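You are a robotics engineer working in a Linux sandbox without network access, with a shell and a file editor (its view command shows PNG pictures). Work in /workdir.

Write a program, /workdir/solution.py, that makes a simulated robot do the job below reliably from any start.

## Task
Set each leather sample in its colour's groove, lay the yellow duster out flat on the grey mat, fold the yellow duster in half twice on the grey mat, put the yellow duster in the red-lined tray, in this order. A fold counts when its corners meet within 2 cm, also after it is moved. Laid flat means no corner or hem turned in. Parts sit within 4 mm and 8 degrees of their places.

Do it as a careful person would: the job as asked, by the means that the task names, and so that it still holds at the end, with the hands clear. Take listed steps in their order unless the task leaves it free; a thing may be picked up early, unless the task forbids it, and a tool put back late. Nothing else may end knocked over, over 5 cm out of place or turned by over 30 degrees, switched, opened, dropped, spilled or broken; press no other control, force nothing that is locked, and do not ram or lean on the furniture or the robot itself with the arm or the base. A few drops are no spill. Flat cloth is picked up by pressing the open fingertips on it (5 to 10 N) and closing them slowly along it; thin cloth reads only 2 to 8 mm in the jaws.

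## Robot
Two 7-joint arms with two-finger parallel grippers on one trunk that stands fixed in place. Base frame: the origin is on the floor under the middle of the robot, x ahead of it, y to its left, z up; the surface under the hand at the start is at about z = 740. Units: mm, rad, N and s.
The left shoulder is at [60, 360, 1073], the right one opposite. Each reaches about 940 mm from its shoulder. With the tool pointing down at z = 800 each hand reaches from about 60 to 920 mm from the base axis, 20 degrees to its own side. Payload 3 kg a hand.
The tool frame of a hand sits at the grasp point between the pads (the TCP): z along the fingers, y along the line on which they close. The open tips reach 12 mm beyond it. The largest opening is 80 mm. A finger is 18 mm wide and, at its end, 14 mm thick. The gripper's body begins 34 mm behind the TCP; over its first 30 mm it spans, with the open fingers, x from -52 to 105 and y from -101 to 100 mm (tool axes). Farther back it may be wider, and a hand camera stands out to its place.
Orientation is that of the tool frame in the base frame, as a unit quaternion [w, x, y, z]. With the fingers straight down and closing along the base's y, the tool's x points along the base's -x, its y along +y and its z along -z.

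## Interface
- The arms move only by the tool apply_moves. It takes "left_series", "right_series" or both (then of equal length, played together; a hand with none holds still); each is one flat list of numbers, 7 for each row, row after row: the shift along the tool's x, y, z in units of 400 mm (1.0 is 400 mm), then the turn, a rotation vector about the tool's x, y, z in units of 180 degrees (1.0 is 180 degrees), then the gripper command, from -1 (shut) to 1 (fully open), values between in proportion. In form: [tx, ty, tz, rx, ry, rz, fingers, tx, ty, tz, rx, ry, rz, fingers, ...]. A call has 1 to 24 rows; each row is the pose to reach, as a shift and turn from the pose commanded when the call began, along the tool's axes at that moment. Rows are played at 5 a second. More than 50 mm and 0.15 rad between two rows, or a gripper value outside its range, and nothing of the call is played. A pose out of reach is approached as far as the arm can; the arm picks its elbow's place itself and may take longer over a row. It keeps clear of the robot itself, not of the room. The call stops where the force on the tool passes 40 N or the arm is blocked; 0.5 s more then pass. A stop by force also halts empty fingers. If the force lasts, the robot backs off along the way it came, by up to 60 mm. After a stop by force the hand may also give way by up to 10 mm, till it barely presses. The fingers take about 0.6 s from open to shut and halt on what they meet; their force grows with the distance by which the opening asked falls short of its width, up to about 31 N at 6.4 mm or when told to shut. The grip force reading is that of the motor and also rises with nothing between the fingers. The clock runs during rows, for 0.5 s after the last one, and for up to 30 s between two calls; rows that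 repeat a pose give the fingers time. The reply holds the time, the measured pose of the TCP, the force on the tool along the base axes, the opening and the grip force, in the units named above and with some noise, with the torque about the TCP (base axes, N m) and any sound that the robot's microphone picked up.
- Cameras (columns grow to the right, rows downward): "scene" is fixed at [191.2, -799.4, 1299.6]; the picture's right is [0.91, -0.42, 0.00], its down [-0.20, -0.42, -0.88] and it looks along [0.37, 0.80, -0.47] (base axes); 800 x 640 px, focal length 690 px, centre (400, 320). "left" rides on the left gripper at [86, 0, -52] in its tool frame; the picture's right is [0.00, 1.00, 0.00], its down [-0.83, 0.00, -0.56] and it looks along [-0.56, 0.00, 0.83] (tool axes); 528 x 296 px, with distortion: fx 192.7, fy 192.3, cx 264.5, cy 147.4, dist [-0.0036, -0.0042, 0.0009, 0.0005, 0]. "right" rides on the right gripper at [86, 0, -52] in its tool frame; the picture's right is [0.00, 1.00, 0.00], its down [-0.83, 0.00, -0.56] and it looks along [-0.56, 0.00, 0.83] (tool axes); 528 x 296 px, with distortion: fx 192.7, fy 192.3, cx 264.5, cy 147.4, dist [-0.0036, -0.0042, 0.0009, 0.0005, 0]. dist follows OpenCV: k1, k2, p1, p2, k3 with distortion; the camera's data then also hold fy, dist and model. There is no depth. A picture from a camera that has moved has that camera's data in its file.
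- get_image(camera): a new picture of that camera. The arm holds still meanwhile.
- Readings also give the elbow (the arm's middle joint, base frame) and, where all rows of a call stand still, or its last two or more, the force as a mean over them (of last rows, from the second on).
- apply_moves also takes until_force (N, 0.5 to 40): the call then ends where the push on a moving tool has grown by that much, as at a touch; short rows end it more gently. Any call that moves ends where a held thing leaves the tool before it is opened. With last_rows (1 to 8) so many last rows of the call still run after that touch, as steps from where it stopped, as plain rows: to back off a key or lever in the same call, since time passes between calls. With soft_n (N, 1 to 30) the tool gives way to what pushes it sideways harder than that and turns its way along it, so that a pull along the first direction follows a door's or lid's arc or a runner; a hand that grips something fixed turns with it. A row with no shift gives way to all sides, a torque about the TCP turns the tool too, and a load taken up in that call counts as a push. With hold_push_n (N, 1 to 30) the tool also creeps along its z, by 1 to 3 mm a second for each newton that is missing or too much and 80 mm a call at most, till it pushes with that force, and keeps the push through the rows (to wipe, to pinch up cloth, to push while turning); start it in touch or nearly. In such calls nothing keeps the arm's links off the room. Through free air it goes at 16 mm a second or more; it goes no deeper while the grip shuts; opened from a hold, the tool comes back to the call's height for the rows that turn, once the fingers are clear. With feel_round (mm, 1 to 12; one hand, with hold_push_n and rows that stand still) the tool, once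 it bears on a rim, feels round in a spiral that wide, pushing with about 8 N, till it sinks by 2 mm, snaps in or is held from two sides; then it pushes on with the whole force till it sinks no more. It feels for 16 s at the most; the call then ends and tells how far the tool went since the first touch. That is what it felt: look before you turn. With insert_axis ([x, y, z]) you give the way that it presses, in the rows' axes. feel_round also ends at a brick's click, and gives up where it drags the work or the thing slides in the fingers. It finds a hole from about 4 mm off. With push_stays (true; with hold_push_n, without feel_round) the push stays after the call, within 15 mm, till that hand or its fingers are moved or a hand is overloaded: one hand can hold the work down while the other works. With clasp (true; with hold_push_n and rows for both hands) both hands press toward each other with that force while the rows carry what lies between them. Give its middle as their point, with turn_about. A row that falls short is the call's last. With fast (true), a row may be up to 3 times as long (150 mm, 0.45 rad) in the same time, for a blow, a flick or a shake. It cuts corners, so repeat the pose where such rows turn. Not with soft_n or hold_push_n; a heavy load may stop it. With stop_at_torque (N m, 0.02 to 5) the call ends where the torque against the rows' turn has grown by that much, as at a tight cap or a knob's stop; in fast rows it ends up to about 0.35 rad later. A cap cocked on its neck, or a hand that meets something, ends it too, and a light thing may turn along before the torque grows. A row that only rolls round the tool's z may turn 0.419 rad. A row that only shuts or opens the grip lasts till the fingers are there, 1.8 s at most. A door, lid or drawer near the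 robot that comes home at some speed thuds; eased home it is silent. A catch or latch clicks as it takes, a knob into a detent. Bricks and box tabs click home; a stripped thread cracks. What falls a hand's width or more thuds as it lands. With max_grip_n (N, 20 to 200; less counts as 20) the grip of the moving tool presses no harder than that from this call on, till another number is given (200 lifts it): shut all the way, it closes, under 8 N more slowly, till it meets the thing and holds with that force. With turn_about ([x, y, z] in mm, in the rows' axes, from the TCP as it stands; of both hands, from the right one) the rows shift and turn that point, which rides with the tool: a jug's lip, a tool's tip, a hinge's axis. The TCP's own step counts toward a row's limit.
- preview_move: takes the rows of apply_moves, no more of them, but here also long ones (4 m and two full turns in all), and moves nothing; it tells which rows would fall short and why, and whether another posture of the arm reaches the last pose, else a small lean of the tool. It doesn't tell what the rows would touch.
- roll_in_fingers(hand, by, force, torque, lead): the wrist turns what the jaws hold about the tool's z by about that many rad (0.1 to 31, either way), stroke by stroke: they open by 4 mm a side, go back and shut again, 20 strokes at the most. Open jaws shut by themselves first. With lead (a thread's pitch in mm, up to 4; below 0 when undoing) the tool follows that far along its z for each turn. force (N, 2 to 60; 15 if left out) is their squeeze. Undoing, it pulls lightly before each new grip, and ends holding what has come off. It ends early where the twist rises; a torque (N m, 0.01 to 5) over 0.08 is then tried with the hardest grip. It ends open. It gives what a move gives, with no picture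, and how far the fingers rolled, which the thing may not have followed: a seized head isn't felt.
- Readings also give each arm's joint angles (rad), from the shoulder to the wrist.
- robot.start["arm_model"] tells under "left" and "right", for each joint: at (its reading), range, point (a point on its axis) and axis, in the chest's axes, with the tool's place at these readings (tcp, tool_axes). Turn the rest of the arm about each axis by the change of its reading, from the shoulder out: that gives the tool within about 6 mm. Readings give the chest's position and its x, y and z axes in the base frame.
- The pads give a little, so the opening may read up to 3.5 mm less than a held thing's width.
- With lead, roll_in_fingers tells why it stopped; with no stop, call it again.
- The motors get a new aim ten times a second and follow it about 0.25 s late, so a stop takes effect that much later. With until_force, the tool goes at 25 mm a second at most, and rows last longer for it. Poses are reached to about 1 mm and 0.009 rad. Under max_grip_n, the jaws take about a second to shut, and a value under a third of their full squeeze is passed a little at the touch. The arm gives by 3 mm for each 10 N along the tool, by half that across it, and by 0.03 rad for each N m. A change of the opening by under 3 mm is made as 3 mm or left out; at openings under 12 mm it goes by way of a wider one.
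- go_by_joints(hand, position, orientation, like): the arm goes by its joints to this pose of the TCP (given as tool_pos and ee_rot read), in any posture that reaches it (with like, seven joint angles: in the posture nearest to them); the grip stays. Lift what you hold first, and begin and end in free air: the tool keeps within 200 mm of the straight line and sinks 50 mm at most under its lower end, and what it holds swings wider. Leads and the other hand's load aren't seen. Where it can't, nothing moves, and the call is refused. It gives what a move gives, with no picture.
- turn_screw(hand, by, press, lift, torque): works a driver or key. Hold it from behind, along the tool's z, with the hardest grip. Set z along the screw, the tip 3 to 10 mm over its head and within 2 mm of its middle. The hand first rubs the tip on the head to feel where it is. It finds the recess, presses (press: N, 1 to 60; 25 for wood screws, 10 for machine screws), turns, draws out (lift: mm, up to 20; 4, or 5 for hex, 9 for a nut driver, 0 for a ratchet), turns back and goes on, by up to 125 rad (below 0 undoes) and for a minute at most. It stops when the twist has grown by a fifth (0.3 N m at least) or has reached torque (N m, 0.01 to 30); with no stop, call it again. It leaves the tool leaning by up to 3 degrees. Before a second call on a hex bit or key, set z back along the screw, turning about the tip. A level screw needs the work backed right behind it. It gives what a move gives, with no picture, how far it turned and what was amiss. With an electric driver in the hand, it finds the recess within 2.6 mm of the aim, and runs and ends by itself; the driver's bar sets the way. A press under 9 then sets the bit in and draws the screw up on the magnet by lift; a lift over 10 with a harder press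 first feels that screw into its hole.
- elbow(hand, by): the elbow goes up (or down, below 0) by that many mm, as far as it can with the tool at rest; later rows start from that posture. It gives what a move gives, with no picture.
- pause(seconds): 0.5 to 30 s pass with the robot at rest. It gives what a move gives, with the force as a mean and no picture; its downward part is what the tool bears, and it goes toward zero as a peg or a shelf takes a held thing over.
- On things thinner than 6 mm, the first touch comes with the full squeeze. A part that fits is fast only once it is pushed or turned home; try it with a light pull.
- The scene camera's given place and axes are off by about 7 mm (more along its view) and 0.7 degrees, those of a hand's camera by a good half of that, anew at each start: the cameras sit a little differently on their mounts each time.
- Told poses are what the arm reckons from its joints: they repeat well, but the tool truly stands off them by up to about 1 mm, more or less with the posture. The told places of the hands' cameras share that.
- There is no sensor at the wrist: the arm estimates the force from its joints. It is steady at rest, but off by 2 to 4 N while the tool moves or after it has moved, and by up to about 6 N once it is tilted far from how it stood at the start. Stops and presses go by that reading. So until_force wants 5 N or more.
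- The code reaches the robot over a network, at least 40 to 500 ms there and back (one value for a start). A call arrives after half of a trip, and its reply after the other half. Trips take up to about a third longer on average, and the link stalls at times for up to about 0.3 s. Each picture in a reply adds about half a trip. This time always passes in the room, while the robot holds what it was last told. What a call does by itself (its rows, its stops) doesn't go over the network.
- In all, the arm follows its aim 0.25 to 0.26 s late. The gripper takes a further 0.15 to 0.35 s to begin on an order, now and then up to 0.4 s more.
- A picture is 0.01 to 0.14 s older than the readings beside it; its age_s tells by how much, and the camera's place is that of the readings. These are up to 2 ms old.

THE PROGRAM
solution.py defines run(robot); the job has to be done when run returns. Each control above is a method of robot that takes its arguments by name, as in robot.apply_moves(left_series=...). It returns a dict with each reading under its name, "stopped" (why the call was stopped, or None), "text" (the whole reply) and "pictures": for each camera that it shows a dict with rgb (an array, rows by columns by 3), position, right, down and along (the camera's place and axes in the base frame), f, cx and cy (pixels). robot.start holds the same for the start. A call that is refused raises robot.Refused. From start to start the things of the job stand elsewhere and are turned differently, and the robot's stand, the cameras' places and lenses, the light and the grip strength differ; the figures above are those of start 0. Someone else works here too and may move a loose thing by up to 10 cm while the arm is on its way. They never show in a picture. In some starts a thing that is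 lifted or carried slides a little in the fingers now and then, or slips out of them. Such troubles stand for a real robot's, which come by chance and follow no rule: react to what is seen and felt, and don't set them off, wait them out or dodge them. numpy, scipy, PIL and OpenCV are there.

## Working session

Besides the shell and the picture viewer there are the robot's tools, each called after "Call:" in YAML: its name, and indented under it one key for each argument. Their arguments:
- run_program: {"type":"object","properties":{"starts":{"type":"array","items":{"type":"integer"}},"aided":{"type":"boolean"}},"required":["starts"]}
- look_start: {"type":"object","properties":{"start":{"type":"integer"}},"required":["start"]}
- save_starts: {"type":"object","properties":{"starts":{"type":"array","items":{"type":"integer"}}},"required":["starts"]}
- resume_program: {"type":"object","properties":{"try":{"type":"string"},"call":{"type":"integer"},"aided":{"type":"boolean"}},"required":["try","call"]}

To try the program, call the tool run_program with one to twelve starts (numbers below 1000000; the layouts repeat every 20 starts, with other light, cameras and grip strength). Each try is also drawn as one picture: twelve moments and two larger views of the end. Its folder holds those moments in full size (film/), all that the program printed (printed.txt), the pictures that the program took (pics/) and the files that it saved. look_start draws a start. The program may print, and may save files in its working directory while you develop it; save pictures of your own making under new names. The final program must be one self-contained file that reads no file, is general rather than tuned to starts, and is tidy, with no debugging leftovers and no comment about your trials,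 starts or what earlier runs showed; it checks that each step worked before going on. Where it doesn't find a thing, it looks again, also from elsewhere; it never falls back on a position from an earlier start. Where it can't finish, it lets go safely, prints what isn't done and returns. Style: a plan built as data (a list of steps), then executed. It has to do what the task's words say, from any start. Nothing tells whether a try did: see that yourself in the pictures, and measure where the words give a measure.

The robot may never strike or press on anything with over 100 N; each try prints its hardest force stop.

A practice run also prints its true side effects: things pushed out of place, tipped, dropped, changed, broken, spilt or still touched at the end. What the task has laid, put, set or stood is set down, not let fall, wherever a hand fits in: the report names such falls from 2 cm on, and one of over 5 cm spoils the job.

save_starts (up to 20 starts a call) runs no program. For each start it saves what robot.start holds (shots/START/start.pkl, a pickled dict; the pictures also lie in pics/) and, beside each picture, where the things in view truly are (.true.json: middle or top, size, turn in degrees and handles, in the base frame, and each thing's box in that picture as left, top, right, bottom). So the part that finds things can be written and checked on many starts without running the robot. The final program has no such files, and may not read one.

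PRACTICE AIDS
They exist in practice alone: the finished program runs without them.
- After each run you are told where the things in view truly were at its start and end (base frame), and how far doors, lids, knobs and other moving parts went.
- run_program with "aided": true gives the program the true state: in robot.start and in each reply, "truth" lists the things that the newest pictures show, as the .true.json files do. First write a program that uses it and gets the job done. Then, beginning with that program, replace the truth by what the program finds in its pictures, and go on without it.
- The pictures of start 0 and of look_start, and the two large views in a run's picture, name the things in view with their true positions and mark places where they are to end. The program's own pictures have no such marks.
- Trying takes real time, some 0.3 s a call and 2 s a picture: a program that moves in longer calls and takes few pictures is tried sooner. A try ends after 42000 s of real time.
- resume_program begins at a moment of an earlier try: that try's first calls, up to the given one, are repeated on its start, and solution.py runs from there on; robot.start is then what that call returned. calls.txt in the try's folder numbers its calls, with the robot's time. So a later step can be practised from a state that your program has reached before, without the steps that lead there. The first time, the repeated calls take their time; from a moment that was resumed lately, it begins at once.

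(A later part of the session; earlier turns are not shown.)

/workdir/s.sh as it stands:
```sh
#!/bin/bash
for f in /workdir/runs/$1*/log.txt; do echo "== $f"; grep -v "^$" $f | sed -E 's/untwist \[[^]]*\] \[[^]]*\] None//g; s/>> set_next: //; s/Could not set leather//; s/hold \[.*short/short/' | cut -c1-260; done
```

```bash
cd /workdir; ./s.sh 132 | sed -n '/SET/,$p'
```

```text
SET [-18.64  77.9 ] [-12.6   23.22]
0.1 0.5 0.4 check [1, 4, 5] stray 0.01
tea t 234 took 5.8 0.0  sample 4 of 7 in its groove yet: the fingers did not close on the sample
check [1, 4, 5] stray 0.00
seen 4 2 [ 839.39 -325.67    0.  ]
check [1, 4, 5] stray 0.01
drew [-14.87   0.05] [-4.03 -0.17 -0.23]
check [1, 4, 5] stray 0.01
drew [-10.81   0.08] [-4.19 -0.05 -0.23]
check [1, 4, 5] stray 0.01
drew [-6.51  0.07] [-2.33  0.18 -0.21]
tan t 300 took 0.3 5.3 short 0.2 w 5.3 -0.1 check [0, 1, 4, 5] stray 0.01
tea t 326 took 5.5 0.0  sample 5 of 7 in its groove yet: the fingers did not close on the sample
check [0, 1, 4, 5] stray 0.01
seen 3 2 [ 839.39 -325.67    0.  ]
tea t 346 took 5.6 0.0  sample 5 of 7 in its groove yet: the fingers did not close on the sample
check [0, 1, 4, 5] stray 0.01
seen 4 2 [ 839.39 -325.67    0.  ]
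fetch [-21.49   0.     0.  ] 15.0 took 5.5 0.0  sample 5 of 7 in its groove yet: the fingers did not close on the sample
check [0, 1, 4, 5] stray 0.01
seen 3 3 [ 839.39 -325.67    0.  ]
fetch [27.52  0.    0.  ] 15.0 took 0.7 4.8 tea t 410 took 0.2 5.3 short -0.7 w 5.3 0.1 check [0, 1, 3, 4, 5] stray 0.01
red t 436 took -0.2 6.2 short -0.1 w 6.2 -0.3  check [0, 1, 2, 3, 4, 5] stray 0.02
pin t 470 took 0.0 5.3 short -0.2 w 5.3 0.5 check [0, 1, 2, 3, 4, 5, 6] stray 0.03
DONE 496.6
tan [ 0.4 -0.3] 0.0 0 5.0 | bla [0.4 1.1] 0.0 0 5.0 | red [-0.6  0.6] 0.0 0 5.0 | tea [0.4 1. ] 0.0 0 5.0 | bro [ 0.4 -0.6] 1.0 0 5.0 | sil [0.4 1.9] 0.0 0 5.0 | pin [0.4 1.3] 0.0 0 5.0 | 
391
```

```bash
cd /workdir/src && ls && wc -l *.py && cat final.sh b.sh && cat plan.py
```

```text
b.sh
board.py
board_v1.bak
build.sh
cloth.py
cloth_v1.bak
cloth_v2.bak
cloth_v3.bak
cloth_v4.bak
cloth_v5.bak
cloth_v6.bak
cloth_v7.bak
cloth_v8.bak
core.py
debug.py
final.sh
plan.py
samples.py
shape.py
sight.py
site.py
state.py
x1.py
x10.py
x11.py
x12.py
x13.py
x14.py
x15.py
x16.py
x17.py
x18.py
x19.py
x2.py
x20.py
x21.py
x22.py
x23.py
x24.py
x25.py
x26.py
x27.py
x28.py
x29.py
x3.py
x30.py
x31.py
x32.py
x33.py
x4.py
x5.py
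x6.py
x7.py
x8.py
x9.py
xr.py
   276 board.py
   591 cloth.py
   323 core.py
    97 debug.py
    65 plan.py
   401 samples.py
   197 shape.py
   178 sight.py
   116 site.py
     1 state.py
    29 x1.py
    19 x10.py
    35 x11.py
     7 x12.py
    19 x13.py
    18 x14.py
    20 x15.py
    29 x16.py
    19 x17.py
     6 x18.py
    21 x19.py
    13 x2.py
     6 x20.py
    16 x21.py
    27 x22.py
    30 x23.py
    16 x24.py
    21 x25.py
     5 x26.py
    14 x27.py
    25 x28.py
    11 x29.py
    12 x3.py
    15 x30.py
    54 x31.py
    17 x32.py
    21 x33.py
    17 x4.py
    18 x5.py
    28 x6.py
    18 x7.py
    29 x8.py
     7 x9.py
    29 xr.py
  2916 total
#!/bin/bash
cd /workdir/src; cat core.py sight.py board.py site.py samples.py shape.py cloth.py plan.py | grep -v '#DBG$' > ../solution.py; python3 -m py_compile ../solution.py && echo built final
#!/bin/bash
cd /workdir/src; ./build.sh core.py sight.py board.py site.py samples.py shape.py cloth.py plan.py debug.py state.py xr.py "$@"


# ---------------------------------------------------------------- the plan

# A step's act is repeated, at most so many attempts, till its done holds; let_go frees the hands after a hitch.
# A step that builds on the one before it goes back to that one if its result has been lost.
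Step = namedtuple("Step", "goal done act let_go attempts builds_on", defaults=(False,))


def build_plan(site, sorter, folder):
    samples = len(GROOVE_APEXES)
    return [
        Step("find the grey mat", site.has_bearings, site.get_bearings, site.stand_back, 4),
        *(Step(f"set leather sample {count} of {samples} in its groove",
               partial(sorter.seated, count), sorter.set_next, sorter.let_go, 10) for count in range(1, samples + 1)),
        Step("make room on the mat", sorter.has_made_room, sorter.make_room, sorter.let_go, 3),
        Step("lay the duster out flat on the mat", folder.is_flat, folder.spread, folder.let_go, 120),
        Step("fold the duster in half", partial(folder.is_folded, 1), folder.fold_first, folder.let_go, 45, True),
        Step("fold the duster in half again", partial(folder.is_folded, 2), folder.fold_second, folder.let_go, 20, True),
        Step("put the duster in the red-lined tray", folder.is_put_away, folder.put_away, folder.let_go, 12, True),
        Step("see that the samples still sit in their grooves", sorter.still_seated, sorter.set_next, sorter.let_go, 4),
    ]


def persist(action):
    """Carries out a move to safety, and takes it up again if it is stopped."""
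    for _ in range(3):
        try:
            return action()
        except Hitch as hitch:
            print(f"While letting go: {hitch}")


def execute(plan):
    """Works through the plan, and returns the steps that are not done."""
    left, index = [step.attempts for step in plan], 0
    while index < len(plan):
        step = plan[index]
        try:
            if step.done():
                index += 1
                continue
            if left[index] and step.builds_on and not plan[index - 1].done():
                index -= 1
                continue
            if left[index]:
                print('\n>>', step.act.__name__, end=': ')  #DBG
                step.act()
        except Hitch as hitch:
            print(f"Could not {step.goal} yet: {hitch}")
            persist(step.let_go)
        if not left[index]:
            break
        left[index] -= 1
    return plan[index:]


def run(robot):
    site = Site(robot)
    undone = execute(build_plan(site, Sorter(site), Folder(site)))
    persist(site.stand_back)
    for step in undone:
        print(f"Not done: {step.goal}")
    if not undone:
        print("The job is done.")
```

```bash
cd /workdir/src && cat core.py
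```

```text
"""Sets the leather samples in their grooves, then spreads, folds and puts away the duster.

Lengths are in mm and angles in degrees, in the robot's base frame, unless a comment says otherwise.
"""
import math
from collections import namedtuple
from contextlib import suppress
from functools import partial

import cv2
import numpy as np
from scipy import ndimage, optimize
from scipy.spatial.transform import Rotation

SIDES = ("left", "right")
USUAL_TABLE = 740.0
TIP = 12.3                                  # the fingertips reach this far beyond the TCP
CAMERA_AT = np.array([86.5, 0.0, -52.0])    # a hand camera's place in the tool frame
FINGERS_DOWN = np.diag([-1.0, 1.0, -1.0])
SHOULDERS = {"left": (60.0, 360.0, 1073.0), "right": (60.0, -360.0, 1073.0)}
WRIST_BEHIND, WRIST_ASIDE = 207.0, 88.0     # the wrist's place from the TCP, along and across the fingers
WRIST_RANGE = (226.0, 710.0)                # from the shoulder, with the elbow up
LOWEST_YAW = {"left": -225.0, "right": -135.0}


class Hitch(Exception):
    """A move or a check has failed; the step may be attempted again."""


class Short(Hitch):
    """An arm has fallen short of a pose."""


# ---------------------------------------------------------------- geometry

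def vec(*parts):
    return np.array(parts, float)


def unit(v):
    return np.asarray(v, float) / np.linalg.norm(v)


def length(v):
    return float(np.linalg.norm(v))


def at(point, z):
    return vec(point[0], point[1], z)


def heading(angle):
    return vec(math.cos(math.radians(angle)), math.sin(math.radians(angle)))


def bearing(v):
    return math.degrees(math.atan2(v[1], v[0]))


def leftward(v):
    return vec(-v[1], v[0])


def wrap(angle, period=360.0):
    return (angle + period / 2) % period - period / 2


def placed(points, pose):
    """Points of a thing's own frame in the outer frame, given its pose (x, y, yaw)."""
    points = np.array(points, float)
    ahead = heading(pose[2])
    points[..., :2] = points[..., :1] * ahead + points[..., 1:2] * leftward(ahead) + pose[:2]
    return points


def local(points, pose):
    """Points of the outer frame in the frame of a thing with the pose (x, y, yaw)."""
    ahead = heading(pose[2])
    return (np.asarray(points, float)[..., :2] - pose[:2]) @ np.array([ahead, leftward(ahead)]).T


def attitude(turn):
    """The tool's axes for (yaw, pitch, roll); at zero the fingers point down and the camera is on the robot's side."""
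    return Rotation.from_euler("ZYX", turn, degrees=True).as_matrix() @ FINGERS_DOWN


def turn_of(axes, yaw):
    """The (yaw, pitch, roll) of the tool's axes, with the yaw nearest to the given one."""
    turn = Rotation.from_matrix(axes @ FINGERS_DOWN).as_euler("ZYX", degrees=True)
    turn[0] = yaw + wrap(turn[0] - yaw)
    return turn


def leaning(turn, direction, angle):
    """The turn of a hand that leans by the angle, with its wrist toward the level direction."""
    lean = Rotation.from_rotvec(angle * at(leftward(direction), 0), degrees=True).as_matrix()
    return turn_of(lean @ attitude(turn), turn[0])


def yaw_facing(side, direction):
    """The yaw, within the arm's range, at which the hand's camera looks along the direction."""
    return (bearing(direction) - LOWEST_YAW[side]) % 360 + LOWEST_YAW[side]


To = namedtuple("To", "pos turn grip", defaults=(None, None, None))


def tips_to(point, turn, grip=None):
    """The hand's pose that has the fingertips at the point."""
    return To(point - TIP * attitude(turn)[:, 2], turn, grip)


def vantage(target, distance, yaw, pitch=23.0, grip=None):
    """The hand's pose that has the target in the middle of the free part of its camera's picture."""
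    axes = attitude((yaw, pitch, 0.0))
    sight = axes @ vec(-math.sin(math.radians(23)), 0.0, math.cos(math.radians(23)))
    return To(target - distance * sight - axes @ CAMERA_AT, (yaw, pitch, 0.0), grip)


def overreach(side, pos, turn, strained=False):
    """How far, and which way, the wrist would lie outside the shell that the arm reaches with ease.

    A strained arm gets nearer by swinging its elbow aside, which is left to work close over the table.
    """
    nearest = WRIST_RANGE[0] - strained * np.interp(pos[2] - USUAL_TABLE, (90, 130), (45, 0))
    along = attitude(turn)[:, 2]
    arm = pos - WRIST_BEHIND * along - SHOULDERS[side]
    arm -= WRIST_ASIDE * unit(arm - (arm @ along) * along)
    excess = arm - np.clip(length(arm), nearest, WRIST_RANGE[1]) * unit(arm)
    return excess if length(arm) > nearest else at(excess, 0)


def within_reach(side, pose):
    return length(overreach(side, pose.pos, pose.turn)) < 0.5


# ---------------------------------------------------------------- cameras

class View:
    """A picture with its camera's geometry; mount corrects the camera's told pose, and gain its colour cast."""

    FINGER_ROW = 200

    def __init__(self, picture, mount, gain):
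        self.picture, self.gain = picture, gain
        self.rgb = np.asarray(picture["rgb"])
        u, _, vt = np.linalg.svd(np.array([picture["right"], picture["down"], picture["along"]], float))
        told = u @ vt
        self.axes = Rotation.from_rotvec(mount[3:], degrees=True).as_matrix() @ told
        self.eye = np.array(picture["position"], float) + mount[:3] @ told
        self.focal = vec(picture["f"], picture.get("fy", picture["f"]))
        self.middle = vec(picture["cx"], picture["cy"])
        self.dist = np.array(picture.get("dist", np.zeros(5)), float)

    def project(self, points):
        seen = (np.asarray(points, float) - self.eye) @ self.axes.T
        depth = np.maximum(seen[..., 2], 1e-3)
        x, y = seen[..., 0] / depth, seen[..., 1] / depth
        k1, k2, p1, p2, k3 = self.dist
        r2 = np.minimum(x * x + y * y, 3.0)
        gain = 1 + r2 * (k1 + r2 * (k2 + r2 * k3))
        bent = np.stack([x * gain + 2 * p1 * x * y + p2 * (r2 + 2 * x * x),
                         y * gain + 2 * p2 * x * y + p1 * (r2 + 2 * y * y)], -1)
        return bent * self.focal + self.middle

    def on_level(self, pixels, z):
        """Where the rays through the pixels meet the level z."""
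        matrix = np.array([[self.focal[0], 0, self.middle[0]], [0, self.focal[1], self.middle[1]], [0, 0, 1]])
        flat = cv2.undistortPoints(np.asarray(pixels, float).reshape(-1, 1, 2), matrix, self.dist).reshape(-1, 2)
        rays = np.c_[flat, np.ones(len(flat))] @ self.axes
        return self.eye + rays * (z - self.eye[2]) / rays[:, 2:]

    def shows(self, pixels):
        """Which pixels lie in the picture and clear of the hand's own fingers."""
        rows, columns = self.rgb.shape[:2]
        u, v = pixels[..., 0], pixels[..., 1]
        return (u > 2) & (u < columns - 3) & (v > 2) & (v < self.FINGER_ROW)

    def colours(self, pixels):
        """The picture's colours at an array (rows, columns, 2) of pixels."""
        grid = pixels.astype(np.float32)
        return cv2.remap(self.rgb * np.float32(self.gain), grid[..., 0], grid[..., 1], cv2.INTER_LINEAR,
                         borderMode=cv2.BORDER_REPLICATE)

    def white(self):
        """The lightness of the table, on the scale of tones()."""
        return float(np.log(np.percentile(self.rgb[:self.FINGER_ROW:2, ::2].mean(-1), 90) + 8))


# ---------------------------------------------------------------- arms

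class Arms:
    """Plays waypoints on one or both arms and keeps their latest readings."""

    def __init__(self, robot):
        self.robot = robot
        self.reading = robot.start
        self.grip = {side: self.width(side) if self.width(side) > 12 else 0.0 for side in SIDES}
        self.mount = {side: np.zeros(6) for side in SIDES}
        self.gain = {side: np.ones(3) for side in SIDES}
        self.stuck = set()      # the arms that have fallen short of a pose
        self.yaw = {side: 0.0 for side in SIDES}
        for side in SIDES:
            self.yaw[side] = yaw_facing(side, heading(self.turn(side)[0]))

    def pos(self, side):
        return np.array(self.reading[side + "_tool_pos"], float)

    def axes(self, side):
        w, x, y, z = self.reading[side + "_ee_rot"]
        return Rotation.from_quat([x, y, z, w]).as_matrix()

    def tips(self, side):
        return self.pos(side) + TIP * self.axes(side)[:, 2]

    def turn(self, side):
        return turn_of(self.axes(side), self.yaw[side])

    def width(self, side):
        return self.reading[side + "_gripper_width"]

    def look(self, side):
        return View(self.robot.get_image(camera=side)["pictures"][side], self.mount[side], self.gain[side])

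    def wait(self, seconds=0.5):
        self.reading = self.robot.pause(seconds=seconds)

    def untwist(self, side, pose):
        """If the arm has wandered into an awkward posture, takes it by its joints to the pose, with the elbow up."""
        joints = self.reading[side + "_joint angles"]
        if abs(joints[2]) < 0.7 and abs(joints[4]) < 1.4 and side not in self.stuck:
            return
        pos = pose.pos - overreach(side, pose.pos, pose.turn)
        offset, mirror = (pos - SHOULDERS[side])[:2], -1 if side == "left" else 1
        upright = [mirror * math.radians(bearing(offset)), (length(offset) - 520) / 400, 0, joints[3], 0, 1.0,
                   mirror * math.radians(bearing(offset) - pose.turn[0])]
        x, y, z, w = Rotation.from_matrix(attitude(pose.turn)).as_quat().tolist()
        self.stuck.discard(side)
        try:
            self.reading = self.robot.go_by_joints(hand=side, position=pos.tolist(), orientation=[w, x, y, z], like=upright)
            self.yaw[side] = pose.turn[0]
        except self.robot.Refused:
            print('refused', end=' ')  #DBG
            self.reading = self.robot.elbow(hand=side, by=200)
        print('untwist', joints, self.reading[side + "_joint angles"], self.reading['stopped'], end=' ')  #DBG

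    @staticmethod
    def _leg(now, aims, step):
        """The rows from one waypoint to the next: kept within reach, and shorter where a hand is low over the table."""
        paths, effort = {side: np.linspace(now[side], aims[side], 31) for side in aims}, np.full(30, 1e-6)
        for side, path in paths.items():
            path[1:, :3] -= [overreach(side, state[:3], state[3:6], True) for state in path[1:]]
            change = np.diff(path, axis=0)
            steps = np.where(path[1:, 2] < USUAL_TABLE + 40, min(step, 15), step)
            effort = np.max([effort, np.linalg.norm(change[:, :3], axis=1) / steps,
                             np.linalg.norm(change[:, 3:6], axis=1) / 7.5], axis=0)
        spent = np.r_[0, np.cumsum(effort)]
        marks = np.linspace(0, spent[-1], math.ceil(spent[-1]) + 1)[1:]
        return {side: np.stack([np.interp(marks, spent, column) for column in path.T], -1) for side, path in paths.items()}

    def _states(self, ways, step):
        """Cuts the waypoints into rows of (x, y, z, yaw, pitch, roll, grip), equally many for each hand."""
        now = {side: np.r_[self.pos(side), self.turn(side), self.grip[side]] for side in ways}
        states = {side: [] for side in ways}
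        for i in range(max(map(len, ways.values()))):
            aims = {side: now[side].copy() for side in ways}
            for side, way in ways.items():
                for part, value in zip((slice(0, 3), slice(3, 6), slice(6, 7)), way[min(i, len(way) - 1)]):
                    if value is not None:
                        aims[side][part] = value
            if any(length(aims[side] - now[side]) > 1e-6 for side in ways):
                for side, rows in self._leg(now, aims, step).items():
                    states[side] += list(rows)
                    now[side] = rows[-1]
        return states

    def _series(self, side, states):
        origin, axes = self.pos(side), self.axes(side)
        series = []
        for state in states:
            series += list((state[:3] - origin) @ axes / 400)
            series += list(Rotation.from_matrix(axes.T @ attitude(state[3:6])).as_rotvec() / math.pi)
            series.append(np.clip(state[6] / 40 - 1, -1, 1))
        return [float(number) for number in series]

    def move(self, ways, step=40.0, **options):
        """Plays {side: [To, ...]}. Tells whether a touch that was asked for ended it; any other stop is a Hitch."""
        states = self._states(ways, step)
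        count = max(map(len, states.values()))
        for rows in np.array_split(range(count), math.ceil(count / 22)) if count else ():
            part = {side: [states[side][row] for row in rows] for side in ways}
            series = {side + "_series": self._series(side, part[side]) for side in ways}
            try:
                self.reading = self.robot.apply_moves(**series, **options)
            except self.robot.Refused as refusal:
                raise Hitch(f"a move was refused: {refusal}") from refusal
            stopped = self.reading["stopped"]
            for side in ways:
                self.yaw[side] = part[side][-1][3]
                self.grip[side] = self.width(side) if stopped and self.width(side) > 12 else part[side][-1][6]
            if stopped and "as much as was asked" in stopped:
                return True
            if stopped:
                raise Hitch(stopped)
            short = {side for side in ways if length(self.pos(side) - part[side][-1][:3]) > 15}
            self.stuck |= short
            if short:
                print('SHORT', [(s, part[s][-1].round(), self.pos(s).round(), self.reading[s + "_joint angles"]) for s in short], ' '.join(l for l in self.reading['text'].split(chr(10)) if not l.startswith(('left_', 'right_', 'time', 'chest', 'truth')))[:200])  #DBG
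                raise Short("an arm can't follow the way")
        return False

    def go(self, side, *way, **options):
        return self.move({side: way}, **options)

    def touch(self, side, spot, turn, lowest, highest):
        """Lowers the TCP over the spot till the hand feels a touch below highest, or reaches lowest."""
        if length(self.pos(side)[:2] - spot[:2]) > 10:
            raise Hitch("the hand does not reach the spot")
        for _ in range(4):
            self.go(side, To(at(spot, lowest), turn), step=2.0, until_force=5)
            if self.pos(side)[2] < highest:
                break
        return self.pos(side)
```

```bash
cd /workdir/src && sed -n 1,330p cloth.py
```

```text
# ---------------------------------------------------------------- the duster: grips and strokes

HANDS = (("left", 1), ("right", -1))


class ClothHands:
    """The ways in which the hands look at, take, lay down and smooth the duster."""

    DEPTH = 36.0            # how far from its edge a scoop holds the cloth
    SEARCH_SPOTS = ((150, 280), (0, 0), (-60, 280), (100, -200), (220, 420))

    def __init__(self, site):
        self.site, self.arms = site, site.arms
        self.spot = None        # where the duster is thought to be
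        self.outline = None     # as last seen; None once the duster has been handled
        self.hitches = 0        # since the duster was last laid out

    def holds(self, side):
        return self.arms.grip[side] < 8 and self.arms.width(side) > 0.7

    def look_down(self, spot, distance, side="left"):
        """A view of the spot from as nearly straight above as the arm reaches."""
        site = self.site
        poses = [vantage(at(spot, site.table), distance, site.mat[2], pitch, 44) for pitch in range(23, -18, -5)]
        site.travel(side, next((pose for pose in poses if within_reach(side, pose)), poses[-1]), 90)
        return self.arms.look(side)

    def survey(self, distance=430):
        """The duster's whole outline, seen from above with the hands out of the way."""
        site = self.site
        site.stand_back(["right"])
        for spot in [self.spot] * (self.spot is not None) + [site.point(*spot) for spot in self.SEARCH_SPOTS]:
            for _ in range(3):
                outline = trace_duster(self.look_down(spot, distance), site.table + 4)
                if outline is None:
                    break
                centred = length(outline.middle - spot[:2]) < distance / 5
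                spot = outline.middle
                if outline.whole and centred:
                    self.spot = spot
                    dbg_cloth(self, outline)  #DBG
                    return outline
                distance += 0 if outline.whole or not centred else 70
        raise Hitch("the yellow duster is not found")

    def glance(self, side, spot):
        """The outline as far as this hand sees it while the other one holds on to the duster."""
        outline = trace_duster(self.look_down(spot, 400, side), self.site.table + 4)
        if outline is None or not any(map(self.holds, SIDES)):
            raise Hitch("the duster is not where it was laid")
        dbg_cloth(self, outline)  #DBG
        return outline

    @staticmethod
    def footprint(spot, turn, opening):
        """Two rows of points along the way that the fingertips sweep, from the back of one to the back of the other."""
        across = np.r_[-opening / 2 - 14, np.linspace(-opening / 2, opening / 2, 7), opening / 2 + 14]
        return placed([[(x, y) for y in across] for x in (-9, 9)], np.r_[spot[:2], turn[0]])

    def room(self, points):
        """How far the points stay from the tray's walls and the board."""
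        site = self.site
        walls = np.abs(square_distance(local(points, site.tray), TRAY_HALF_SIZE - TRAY_WALL / 2)) - TRAY_WALL / 2
        return min(walls.min(), square_distance(local(points, site.board), BOARD_HALF_SIZE).min())

    def fingers_fit(self, spot, turn, opening):
        """Whether fingertips set down round the spot can shut without meeting the tray, the board or the mat's edge."""
        tips = self.footprint(spot, turn, opening)
        beyond_mat = on_mat(tips, self.site.mat).min(0)
        return self.room(tips) > 4 and (opening < 15 or beyond_mat[1:-1].max() < -2 or beyond_mat.min() > 2)

    def first_fit(self, spots, turn, opening):
        return next((spot for spot in spots if self.fingers_fit(spot, turn, opening)), spots[0])

    def can_pinch(self, side, spot, turn, opening=44):
        return within_reach(side, tips_to(at(spot, self.site.table), turn)) and self.fingers_fit(spot, turn, opening)

    def press(self, side, spot, turn, opening, hover=50):
        """Sets the fingertips on the cloth at the spot. Returns the TCP's place at the touch."""
        site, arms = self.site, self.arms
        if not self.fingers_fit(spot, turn, opening):
            raise Hitch("the tray or the board is in the fingers' way")
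        spot = spot[:2] - TIP * attitude(turn)[:2, 2]
        level = site.contact[side] + 9 * math.sin(math.radians(abs(turn[1])))
        if square_distance(local(spot, site.tray), TRAY_HALF_SIZE) < 0:
            level += TRAY_FLOOR
        site.travel(side, To(at(spot, level + 12), turn, opening), hover + TIP)
        return arms.touch(side, spot, turn, level - 4, level + 8)

    def pinch(self, side, spot, turn, opening, drift, hover, lean=0.0):
        """Presses the fingertips on the cloth and shuts them slowly along it; drift steers where they meet.

        Once the cloth has buckled, the hand leans farther by that much, on to the fingertip that travels.
        """
        arms, start = self.arms, self.press(side, spot, turn, opening, hover) - (0, 0, 1)
        sweep = [(width, 0) for width in np.linspace(opening, 12, 1 + round((opening - 12) / 4))]
        clamp = [(0, rise) for rise in (1, 1.5, 2, 2, 2.5, 2.5, 3, 3)]

        def pose(width, rise, rub):
            shut = opening - max(width, 3)
            return To(start + at(drift * shut / 2, rise) + rub * attitude(turn)[:, 0],
                      leaning(turn, -drift, lean * np.clip((32 - width) / 16, 0, 1)), width)

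        for stroke, rub in ((sweep, 0.6), (clamp, 0.3), ([(0, 6), (0, 8)], 0)):
            with suppress(Hitch):
                arms.go(side, *(pose(*row, rub * (-1) ** i) for i, row in enumerate(stroke)))
        print('w%.1f' % arms.width(side), end=' ')  #DBG
        return self.holds(side) and arms.width(side) > 1.2

    def scoop(self, side, edge, turn, outward, lean, depth=DEPTH):
        """Takes all layers at a point of their edge: one fingertip pins them, and the other one pushes them up."""
        turn, opening = leaning(turn, outward, lean), depth + 8
        spot = self.first_fit([edge + (shift - depth / 2) * outward for shift in (4, 2, 0, -2)], turn, opening)
        return self.pinch(side, spot, turn, opening, -outward, 30, 3.0)

    def scoop_firmly(self, side, edge, turn, outward):
        """Scoops up an edge, anew if it is missed or jams crosswise in the jaws. Returns how deep it is held."""
        for depth, widest in ((self.DEPTH, 7), (self.DEPTH + 7, 7), (self.DEPTH + 3, 14)):
            if self.scoop(side, edge, turn, outward, 2.2, depth) and self.arms.width(side) < widest:
                return depth
            self.arms.go(side, To(grip=20), To(self.arms.pos(side) + at(10 * outward, 0), grip=40))
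            self.press(side, edge - (depth + 12) * outward, leaning(turn, -outward, 1), 14, 38)
            self.stretch([side], outward)
            tell(self, 'again', side)  #DBG
        raise Hitch("the fingers did not catch the layers")

    def stretch(self, sides, onward):
        """Opens the pressed fingertips so that one pins the layers while the other one smooths them onward."""
        arms = self.arms
        starts = {side: arms.pos(side) for side in sides}
        for stroke in ([(width, 0) for width in range(18, 79, 4)], [(78, 35)]):
            arms.move({side: [To(starts[side] + at((width / 2 - 7) * onward, rise), grip=width) for width, rise in stroke]
                       for side in sides}, 10)

    def drop_edge(self, sides, onward):
        """Lets go of a scooped edge, which points onward."""
        self.arms.move({side: [To(self.arms.pos(side) + at(shift * onward, rise), grip=width)
                               for shift, rise, width in ((6, -1, 14), (16, -1, 34), (15, 0, 34), (13, 32, 34))]
                        for side in sides}, 10)

    def catch(self, side, spot, turn, inward, opening=44, drift=0.0, hover=50):
        """Pinches the cloth at the spot or, failing that, farther inward."""
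        depth = 0
        while depth < 48:
            if not self.fingers_fit(spot + depth * inward, turn, opening):
                depth += 2
            elif self.pinch(side, spot + depth * inward, turn, opening, drift * (depth < 10) * inward, hover):
                return
            else:
                self.arms.go(side, To(grip=20))
                depth += 16
        raise Hitch("the fingers did not catch the cloth")

    @staticmethod
    def across(along, natural):
        """The turn at which the fingers shut across a direction; of the two ways round, the one nearer to natural."""
        return natural + wrap(bearing(along) - natural, 180), 0, 0

    def corner_grasp(self, corner, edge, natural):
        """The spot and the turn for taking a corner by one of its edges, with one fingertip beside the cloth."""
        along, turn = corner.hems[edge], self.across(corner.hems[edge], natural)
        spots = [corner.tip + inset * along + 12 * corner.inward(edge) for inset in (16, 21, 26, 31)]
        return self.first_fit(spots, turn, 44), turn

    def take_corner(self, side, corner, edge, natural):
        self.catch(side, *self.corner_grasp(corner, edge, natural), corner.inward(edge), drift=0.75)

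    def pair(self, frame, x, z, span, grip=None, pitch=0.0):
        """Both hands facing each other, span apart across the frame's x axis."""
        return {side: To(at(placed(vec(x, sign * span / 2), frame), self.site.table + z), (frame[2] - sign * 90, pitch, 0), grip)
                for side, sign in HANDS}

    def both(self, *pairs, **options):
        return self.arms.move({side: [pair[side] for pair in pairs] for side in SIDES}, **options)

    def between_hands(self):
        """The frame of pair() that the hands stand in, and their span."""
        left, right = (self.arms.pos(side)[:2] for side in SIDES)
        return np.r_[(left + right) / 2, wrap(bearing(left - right) - 90)], length(left - right)

    def raise_and_carry(self, frame, x, z, span, pitch=0.0, rise_first=1.0):
        """Lifts what both hands hold and takes it to x of the frame; a share rise_first of the lift comes first."""
        low = self.arms.pos("left")[2] - self.site.table
        start = np.r_[self.between_hands()[0], low + rise_first * (z - low)]
        goal = np.r_[placed(vec(x, 0), frame), frame[2], z]
        count = max(4, math.ceil(abs(goal[2] - start[2]) / 6))
        self.both(*(self.pair(between[:3], 0, between[3], span, None, pitch)
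                    for between in np.linspace(start, goal, count + 1)), step=24)

    def wipe_off(self, frame, x, span, distance, z):
        """Opens the fingers and strokes on by the distance at the height z, which lays down the part that they held."""
        self.arms.move({side: [To(grip=20)] for side in SIDES})
        self.both(*(self.pair(frame, x + shift, height, span, grip) for shift, height, grip in (
            (4, z + 2, 40), (0.65 * distance, z, 60), (distance, z, 60), (distance, 60, 60))), step=10)

    def let_go(self):
        """Lowers whatever the hands hold to just over the table, opens them and raises them."""
        site, arms = self.site, self.arms
        self.outline = None
        self.hitches += 1
        holding = [side for side in SIDES if self.holds(side)]
        if holding:
            shift = site.point(0, 0) - np.mean([arms.pos(side) for side in holding], axis=0)
            shift *= min(arms.pos(side)[2] for side in holding) > site.table + 100
            arms.move({side: [To(at(arms.pos(side) + shift, arms.pos(side)[2])),
                              To(at(arms.pos(side) + shift, site.table + 45))] for side in holding}, step=25)
        arms.move({side: [To(arms.pos(side) + (0, 0, 4), grip=30), To(grip=60), To(arms.pos(side) + (0, 0, 5)),
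                          To(site.raised(side))] for side in SIDES}, step=25)


# ---------------------------------------------------------------- the duster: spreading, folding, putting away

class Folder(ClothHands):
    """Lays the duster out flat, folds it twice and puts it in the tray."""

    FAR_LIMIT = 165.0   # how far beyond the mat's middle a low hand may go
    NEAR_LIMIT = 315.0  # how near to the robot's middle low hands can face each other
    EASY_REACH = 570.0  # how far from the robot's middle one hand works best behind the other
    ASIDE = -20.0       # the pitch that keeps the wrists apart when the hands work close together
    PLAY = 14.5         # how far apart corners may seem from above; they may also curl up by a centimetre
    PAGE_TURN = ((0.02, 23), (0.07, 44), (0.15, 62), (0.27, 76), (0.4, 80), (0.52, 74), (0.9, 14), (1, 0))

    def __init__(self, site):
        super().__init__(site)
        self.openings = 0       # how often the duster has been opened up from a heap or a fold
        self.layings = 0        # how often it has been laid down afresh since then
        self.folds = 0
        self.meeting = (-1, -1)  # the place, as in Outline.box_corners, where the folded duster's own corners meet
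        self.beneath = None     # where the corners lie that the second fold has covered
        self.stacks = {}        # the corners of the present outline that have been looked at closely

    def seen(self):
        if self.outline is None:
            self.outline, self.stacks = self.survey(260 if self.folds else 430), {}
        return self.outline

    def handle(self):
        """The present outline, which is forgotten since the duster is about to be moved."""
        outline, self.outline = self.seen(), None
        return outline

    def find_tray(self):
        site = self.site
        site.stand_back(["right"])
        for spot in [site.tray] * (site.tray is not None) + [site.point(*spot) for spot in self.SEARCH_SPOTS[2::-1]]:
            for distance in (340, 260, 260):
                pose = spot_tray(self.look_down(spot, distance), site.table)
                if pose is None:
                    break
                if distance < 300 and length(pose[:2] - spot[:2]) < 25:
                    site.tray = pose
                    return
                spot = pose
        raise Hitch("the red-lined tray is not found")

    def lane(self):
        """The frame along whose x axis the duster is laid: on the mat, and between the board and the tray."""
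        site = self.site
        right = site.extent(site.board, BOARD_HALF_SIZE)[1] + 164
        left = min(site.extent(site.tray, TRAY_HALF_SIZE)[0] - 178, 28)
        y = np.clip(-0.1 * site.mat[1] - 5, right, left) if right < left else (right + left) / 2
        return np.r_[site.point(0, np.clip(y, -45, 34))[:2], site.mat[2]]

    # ---- from a heap to an open sheet

    def trail(self, heap, toward):
        """Lets the duster hang from one of its tips and lays it down in a line. Returns the way to its tail, and its length."""
        site, arms = self.site, self.arms
        # A tip toward the given bearing is preferred; after hitches, other sides are tried.
        bias = 0.2 * heading(toward + (0, 0, 70, -70)[self.hitches % 4])
        offsets, depth = heap.points - heap.middle, 52 if self.openings else 30
        for tip in heap.points[np.argsort(-np.linalg.norm(offsets, axis=1) - offsets @ bias)]:
            inward = unit(heap.middle - tip)
            spot, turn = tip + depth * inward, self.across(leftward(inward), -20)
            if self.can_pinch("left", spot, turn):
                break
        else:
            raise Hitch("the duster is out of reach")
        print('tip', dbg_corner(tip), end=' ')  #DBG
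        self.catch("left", spot, turn, inward, hover=90)
        here, start, end = arms.pos("left"), site.point(-70, -90, 390), site.point(140, 300, 30)
        start -= overreach("left", start, (0, 0, 0))
        yaw = bearing(start - end)
        arms.go("left", To(at(here + 0.2 * (start - here), site.table + 200)),
                To(at(here + 0.5 * (start - here), start[2]), (yaw, 0, 0)), To(start), step=30)
        arms.go("right", To(at(start - (0, 230, 0), site.table + 175), (90, -28, 0), 44))
        drop = hanging_length(arms.look("right"), arms.tips("left"))
        print('hang', drop, end=' ')  #DBG
        arms.go("left", To(at((start + end) / 2, site.table + 230)),
                To(at(end + 0.08 * (start - end), end[2] + 15), (yaw, self.ASIDE, 0)), To(end), step=30)
        self.spot = site.point(60, 130)
        return unit((start - end)[:2]), drop

    def open_up(self, toward):
        """Finds two corners of one hem by letting the duster hang, since its lowest point is always a corner."""
        site, arms, lane = self.site, self.arms, self.lane()
        tailward, drop = self.trail(self.handle(), toward)
        self.openings, self.layings = self.openings + 1, 0
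        rope = self.glance("right", site.point(0, 20))
        first = rope.corner(rope.farthest(tailward), 45)
        print('A', round(first.angle), np.round(first.runs), round(first.blunt), round(length(first.tip - arms.pos("left")[:2])), dbg_corner(first.tip), end=' ')  #DBG
        if length(first.tip - arms.pos("left")[:2]) < 215:
            raise Hitch("no corner has come free")
        self.take_corner("right", first, int(np.argmax(first.runs)), site.mat[2] + 70)
        self.hang_and_lay(lane, max(drop - 35, self.between_hands()[1]), 130, -13)
        here = arms.pos("left")
        arms.go("left", To(grip=20), To(grip=50), To(here + (0, 0, 1), grip=60), To(here + (0, 0, 70)),
                To(here + (-40, 110, 170)), step=25)

        sail = self.glance("left", placed(vec(0, 60), lane))
        held = arms.pos("right")[:2]
        second = sail.corner(sail.farthest(-heading(lane[2])), 50)
        print('D', round(second.angle), np.round(second.runs), round(second.blunt), round(length(second.tip - held)), dbg_corner(second.tip), end=' ')  #DBG
        if length(second.tip - held) < 200:
            raise Hitch("no second corner has come free")
        # Two corners may lie on each other here; with both fingertips on the cloth only the upper one is caught.
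        edge = second.edge_toward(held)
        deeper = 18 * (second.angle > 115 or second.blunt > 12)
        spot = second.tip + (26 + deeper) * second.hems[edge] + (38 + deeper) * second.inward(edge)
        arms.go("left", To(at(spot + 70 * unit(spot - held), site.table + 200), (bearing(held - spot), -6.5, 0)))
        arms.go("right", To(turn=(bearing(spot - held), self.ASIDE, 0)))
        self.catch("left", spot, (bearing(held - spot), -6.5, 0), second.inward(edge), 40)
        self.lay_out()

    def hang_and_lay(self, frame, widest, end, pitch):
        """Hangs the duster from both hands, pulls it taut and draws it down on to the mat, to x = end of the frame."""
        start = end - 320
        self.raise_and_carry(frame, start, 295, self.between_hands()[1], pitch, 0.4)
```

```bash
cd /workdir/src && sed -n 330,600p cloth.py
```

```text
        self.raise_and_carry(frame, start, 295, self.between_hands()[1], pitch, 0.4)
        print('span %.0f' % self.between_hands()[1], end='>')  #DBG
        taut = self.both(self.pair(frame, start, 295, widest, pitch=pitch), step=3, until_force=5.5)
        span = self.between_hands()[1] - 4 * taut
        print('%.0f' % span, end=' ')  #DBG
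        self.both(self.pair(frame, start, 294, span, pitch=pitch), self.pair(frame, end - 40, 38, span, pitch=pitch),
                  self.pair(frame, end, 23, span, pitch=pitch), step=22)
        self.spot = placed(vec(end - 130, 0), frame)
        return span

    def lay_out(self):
        """Lays down the duster, held by the corners of a hem."""
        lane, end = self.lane(), self.FAR_LIMIT - 40
        self.wipe_off(lane, end, self.hang_and_lay(lane, 264, end, -6), 40, 21)
        self.hitches = 0

    # ---- from an open sheet to a flat one

    def is_flat(self):
        return self.lies_flat() and abs(self.seen().skew()) < 8

    def lies_flat(self):
        outline = self.seen()
        corners = outline.box_corners().values()
        return (outline.cover > 0.938 and outline.box()[1].min() > DUSTER_SIDE - 8 and outline.dent() < 11
                and all(corner.flaw < 8 for corner in corners) and on_mat(outline.points, self.site.mat).max() < 15)

    def smooth(self, hem, shifts):
        """Strokes the corners of a hem down with the shut fingertips, and draws them on by {side: shift}."""
        site, arms = self.site, self.arms
        turns = {side: hem.turn(sign) for side, sign in HANDS}
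        spots = {side: self.first_fit([hem.ends[side].tip - inset * sign * hem.along - 11 * hem.outward
                                       for inset in range(9, 40, 3)], turns[side], 0) for side, sign in HANDS}
        if not all(self.can_pinch(side, spots[side], turns[side], 0) for side in SIDES):
            return
        arms.move({side: [To(at(spots[side] - 20 * sign * hem.along - 36 * hem.outward, site.contact[side] + rise), turns[side], 0)
                          for rise in (60, 12)] for side, sign in HANDS})
        arms.move({side: [To(at(spots[side] - 16 * sign * hem.along - 30 * hem.outward, site.contact[side] + 5)),
                          To(at(spots[side], site.contact[side] + 4.5))] for side, sign in HANDS}, step=6)
        starts = {side: arms.touch(side, spots[side], turns[side], site.contact[side] - 4, site.contact[side] + 8)
                  for side in SIDES}
        ends = {side: starts[side] + at(shifts[side] + 2 * sign * hem.along, -0.5) for side, sign in HANDS}
        arms.move({side: [To(starts[side] - (0, 0, 0.5)), To(ends[side]), To(ends[side] + (0, 0, 6)), To(ends[side] + (0, 0, 60))]
                   for side in SIDES}, step=10)

    def draw_straight(self):
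        """Draws the sheet toward the robot by its near corners, which turns out its far hem and lines it up with the lane."""
        hem, lane = self.handle().hems()["near"], self.lane()
        room = [min(172 + local(end.tip, self.site.mat)[0], length(end.tip - SHOULDERS[side][:2]) - 285)
                for side, end in hem.ends.items()]
        pull, middle = np.clip(min(room), 2, 45), local(hem.middle, lane)
        faults = {side: vec(local(end.tip, lane)[0] - middle[0], middle[1]) for side, end in hem.ends.items()}
        self.smooth(hem, {side: placed(vec(-pull, 0) - np.clip(faults[side], -pull / 3, pull / 3), vec(0, 0, lane[2]))
                          for side in SIDES})

    def square_up(self):
        """Smooths the far corners, and slides them along their hem till the sheet is square."""
        for _ in range(3):
            outline = self.handle()
            hem = outline.hems()["far"]
            shift = 4 * hem.outward - np.clip(outline.skew() + 3, -20, 20) * hem.along
            self.smooth(hem, dict.fromkeys(SIDES, shift))
            if abs(self.seen().skew() + 1) < 3 or not self.lies_flat():
                return

    def grasps(self, hem):
        """For each hand, the corner of the hem, the edge to take it by and the yaw to come near."""
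        return {side: (hem.ends[side], hem.ends[side].edge_toward(hem.ends[side].tip - sign * hem.along), hem.turn(sign)[0])
                for side, sign in HANDS}

    def lay_again(self, hem):
        """Takes the sheet up by the corners of a hem and lays it down afresh."""
        site = self.site
        self.handle()
        self.layings += 1
        self.arms.move({side: [To(site.clear_of_leaflet(at(hem.ends[side].tip, site.table + 90)), hem.turn(sign), 44)]
                        for side, sign in HANDS})
        for side, grasp in self.grasps(hem).items():
            self.take_corner(side, *grasp)
        self.lay_out()

    def unfold(self, hem):
        """Takes a duster that is folded once by its upper layer alone, and lays it out."""
        self.handle()
        self.layings = 0
        spots = {side: hem.ends[side].tip - 22 * sign * hem.along - 46 * hem.outward for side, sign in HANDS}
        self.arms.move({side: [To(at(spots[side], self.site.table + 90), hem.turn(sign), 44)] for side, sign in HANDS})
        for side, sign in HANDS:
            self.catch(side, spots[side], hem.turn(sign), -hem.outward)
        self.lay_out()

    def spread(self):
        """Brings the duster one stage nearer to lying flat."""
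        folds, self.folds, self.beneath = self.folds, 0, None
        if self.site.tray is None:
            self.find_tray()
        outline = self.seen()
        hems = outline.hems()
        # The far hem is the one that was held last: if that did not make the sheet flat, the near one is better.
        flaws = {place: hems[place].flaw + extra for place, extra in (("near", 0), ("far", 20))
                 if all(self.can_pinch(side, *self.corner_grasp(*grasp)) for side, grasp in self.grasps(hems[place]).items())}
        place = min(flaws, key=flaws.get, default=None)
        print('flaws', {k: round(v) for k, v in flaws.items()}, end=' ')  #DBG
        if folds == 1 and outline.cover > 0.42 and hems["near"].flaw < 40:
            self.unfold(hems["near"])
        elif outline.cover < 0.58 or place is None or flaws[place] > 70 or self.hitches > 1 or self.layings > 3:
            self.open_up(bearing(self.meeting) if folds == 2 else 200)
        else:
            self.lay_again(hems[place])
        outline = self.seen()
        near = outline.hems()["near"]
        if outline.cover > 0.88 and near.flaw < 30 and abs(local(outline.middle, self.lane())[1]) < 15:
            self.draw_straight()
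            self.square_up()

    # ---- folding

    def stack(self, place):
        """The layers at a corner of the folded duster, from a close look."""
        outline = self.seen()
        if place not in self.stacks:
            tip, yaw = outline.box_corners()[place].tip, outline.box()[0][2]
            ways = -np.array(place)[:, None] * [heading(yaw), heading(yaw + 90)]
            close = trace_duster(self.look_down(tip + 10 * ways.sum(0), 150), self.site.table + 7)
            if close is None:
                raise Hitch("the duster is not where it was seen")
            self.stacks[place] = close.stack(tip, ways)
            print('s%d,%d' % tuple(self.stacks[place].setbacks), end=' ')  #DBG
        return self.stacks[place]

    def lies_folded(self, folds):
        """Whether the duster has been folded that often, and no layer or corner stands out from the others."""
        if self.folds != folds:
            return False
        outline = self.seen()
        excess = outline.box()[1] - DUSTER_SIDE * vec(0.5, 1 / folds)
        if excess.min() < -6 or outline.cover * 2 ** folds < 0.9 or outline.dent() > 14 or outline.inner_edges() > 150:
            return False
        for place in [self.meeting] + [(-1, 1)] * (folds == 1):
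            stack = self.stack(place)
            overhang = 0 if self.beneath is None else self.beneath - stack.tip + 2
            print('o', np.round(overhang), end=' ')  #DBG
            if length(np.maximum(np.maximum(1.3 * excess, overhang), stack.setbacks)) > self.PLAY:
                return False
        return True

    def is_folded(self, folds):
        return self.lies_folded(folds) and on_mat(self.seen().points, self.site.mat).max() < 25

    def is_put_away(self):
        return self.lies_folded(2) and square_distance(local(self.seen().points, self.site.tray), TRAY_HALF_SIZE).max() < 5

    def fold_first(self):
        """Lifts the sheet by the middles of its side hems, and draws it down doubled till the hems trail behind."""
        site, outline, lane = self.site, self.handle(), self.lane()
        corners = outline.box_corners()
        middles = {side: outline.nearest((corners[1, sign].tip + corners[-1, sign].tip) / 2) for side, sign in HANDS}
        along = unit(middles["left"] - middles["right"])
        turns = {side: (bearing(along) - 90 - sign * 90, 0, 0) for side, sign in HANDS}
        self.arms.move({side: [To(at(middles[side], site.table + 90), turns[side], 46)] for side in SIDES})
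        # The far half will be the lower layer, which has the longer way round the crease.
        for side, sign in HANDS:
            self.catch(side, middles[side] - 18 * sign * along + 5 * leftward(along), turns[side], -sign * along, 46)
        span, end = self.between_hands()[1] - 1, np.clip(self.EASY_REACH - lane[0], -40, 60)
        start = max(end - 260, self.NEAR_LIMIT - lane[0])
        self.raise_and_carry(lane, start, 175, span)
        landing = ((start, 170), (start + 55, 135), (start + 160, 40), (end, 23))
        self.both(*(self.pair(lane, x, z, span) for x, z in landing), step=15)
        self.wipe_off(lane, end, span, 38, 28)
        tell(self, 'laid')  #DBG
        # A stroke just over the top layer drives any ruck out at the hems.
        self.both(*(self.pair(lane, x, z, span - 4, 0) for x, z in ((end - 10, 50), (end - 30, 21), (end - 150, 20), (end - 150, 60))),
                  step=12)
        self.spot, self.folds, self.meeting = placed(vec(end - 55, 0), lane), 1, (-1, -1)

    def fold_second(self):
        """Turns the strip's left half over like a page: one hand has both hems' corners, the other one the crease."""
        site, arms, beneath, outline = self.site, self.arms, self.stack(self.meeting).tip, self.handle()
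        corners, yaw = outline.box_corners(), outline.box()[0][2]
        ahead, onward = heading(yaw), heading(yaw - 90)
        places = {side: -sign if self.lane()[1] < 0 else sign for side, sign in HANDS}
        near, far = sorted(SIDES, key=places.get)
        edges = {side: corners[x, 1].tip - 19 * x * ahead for side, x in places.items()}
        turns = {side: (yaw - sign * 90 * (places[side] + 1), self.ASIDE, 0) for side, sign in HANDS}
        site.stand_back([far])
        depths = {near: self.scoop_firmly(near, edges[near], (yaw, 0, 0), -onward)}
        arms.go(near, tips_to(arms.tips(near), turns[near]))
        beside = site.clear_of_leaflet(at(edges[far] + 70 * ahead - 80 * places["left"] * onward, site.table + 130))
        with suppress(Short):
            arms.go(far, To(beside, turns[far], 44))
        arms.untwist(far, site.rest(far))
        arms.go(far, To(beside, turns[far], 44), To(at(edges[far] + 30 * ahead + 14 * onward, site.table + 90)))
        # The first scoop has drawn the other corner toward it.
        drawn = trace_duster(arms.look(far), site.table + 4) or outline
        edges[far] = drawn.nearest(drawn.farthest(ahead - onward) - 19 * ahead - 4 * onward)
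        print('drawn', (edges[far] - corners[1, 1].tip).round(), end=' ')  #DBG
        arms.go(far, To(at(edges[far] + 4 * ahead + 14 * onward, site.table + 45)))
        depths[far] = self.scoop_firmly(far, edges[far], turns[far], -onward)
        starts = {side: arms.tips(side) for side in SIDES}
        # The hem between the hands stays a little slack, or it would be pulled through the fingers.
        ends = {side: at(corners[x, -1].tip - (23 * x + 9) * ahead - (depths[side] - 1) * onward, site.table + 13)
                for side, x in places.items()}
        tell(self, 'scooped', near)  #DBG
        # The way down is flat, so that the crease comes to its place only at the very end.
        arms.move({side: [tips_to(starts[side] + share * (ends[side] - starts[side]) + (0, 0, rise), turns[side])
                          for share, rise in self.PAGE_TURN] for side in SIDES}, step=14)
        tell(self, 'turned', near)  #DBG
        self.drop_edge(SIDES, onward)
        turns = {side: leaning(turns[side], -onward, 1) for side in SIDES}
        spots = {side: corners[x, -1].tip - 18 * x * ahead - (depths[side] + 27) * onward for side, x in places.items()}
        arms.move({side: [tips_to(at(spots[side], site.table + 45), turns[side], 14)] for side in SIDES})
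        for side in SIDES:
            self.press(side, spots[side], turns[side], 14, 14)
        self.stretch(SIDES, onward)
        arms.move({side: [To(arms.pos(side) + at(30 * x * ahead - 80 * onward, 110))] for side, x in places.items()})
        self.spot, self.folds, self.beneath = outline.middle + 75 * onward, 2, beneath
        self.unflap()
        self.pat()

    def unflap(self):
        """Strokes a turned-back flap of the folded duster's top layer to where the corners meet."""
        if self.seen().inner_edges() < 350:
            return
        outline = self.handle()
        tip = outline.box_corners()[self.meeting].tip
        inward = unit(outline.middle - tip)
        turn = self.across(leftward(inward), 0)
        for depth in (175, 130, 85):
            if self.room(self.footprint(tip + (depth - 32) * inward, turn, 78)) > 4:
                self.press("left", tip + depth * inward, leaning(turn, inward, 1), 14, 38)
                self.stretch(["left"], -inward)

    def pat(self):
        """Presses the folded duster's corners together."""
        outline = self.handle()
        tip = outline.box_corners()[self.meeting].tip
        inward = unit(outline.middle - tip)
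        turn = self.across(leftward(inward), 0)
        if self.fingers_fit(tip + 22 * inward, turn, 0):
            self.press("left", tip + 22 * inward, turn, 0, 38)
            self.arms.wait(3)

    def put_away(self):
        """Draws the folded duster over the tray's rim by the corner where its creases meet, which ties all layers."""
        site, arms = self.site, self.arms
        self.outline = None
        self.find_tray()
        outline = self.handle()
        outward = -unit(placed(self.meeting, vec(0, 0, outline.box()[0][2])))
        if not self.scoop("left", outline.farthest(outward), (bearing(outward) - 90, 0, 0), outward, 3.0, 42):
            raise Hitch("the fingers did not catch the folded duster")
        tell(self, 'got')  #DBG
        # The duster trails like a cart, so the hand swings wide to bring it in along the tray's diagonal.
        # It turns no sooner than the duster does, since a twist pleats the layers and shifts them.
        way = ((195, -200, 35, -45, 0), (190, -115, 60, -25, 0), (125, -35, 75, 5, 0), (40, 15, 70, 30, 5),
               (-55, 57, 28, 45, 10))
        self.spot, self.meeting, self.beneath = site.tray[:2], (1, -1), None
        arms.go("left", *(To(at(placed(vec(x, y), site.tray), site.table + z), (site.tray[2] + yaw, pitch, 0))
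                          for x, y, z, yaw, pitch in way), step=12)
        tell(self, 'down')  #DBG
        arms.go("left", *(To(arms.pos("left") + at(shift * heading(site.tray[2] + 135), rise), grip=18)
                          for shift, rise in ((4, -1), (10, -1), (10, 40))), step=10)
```

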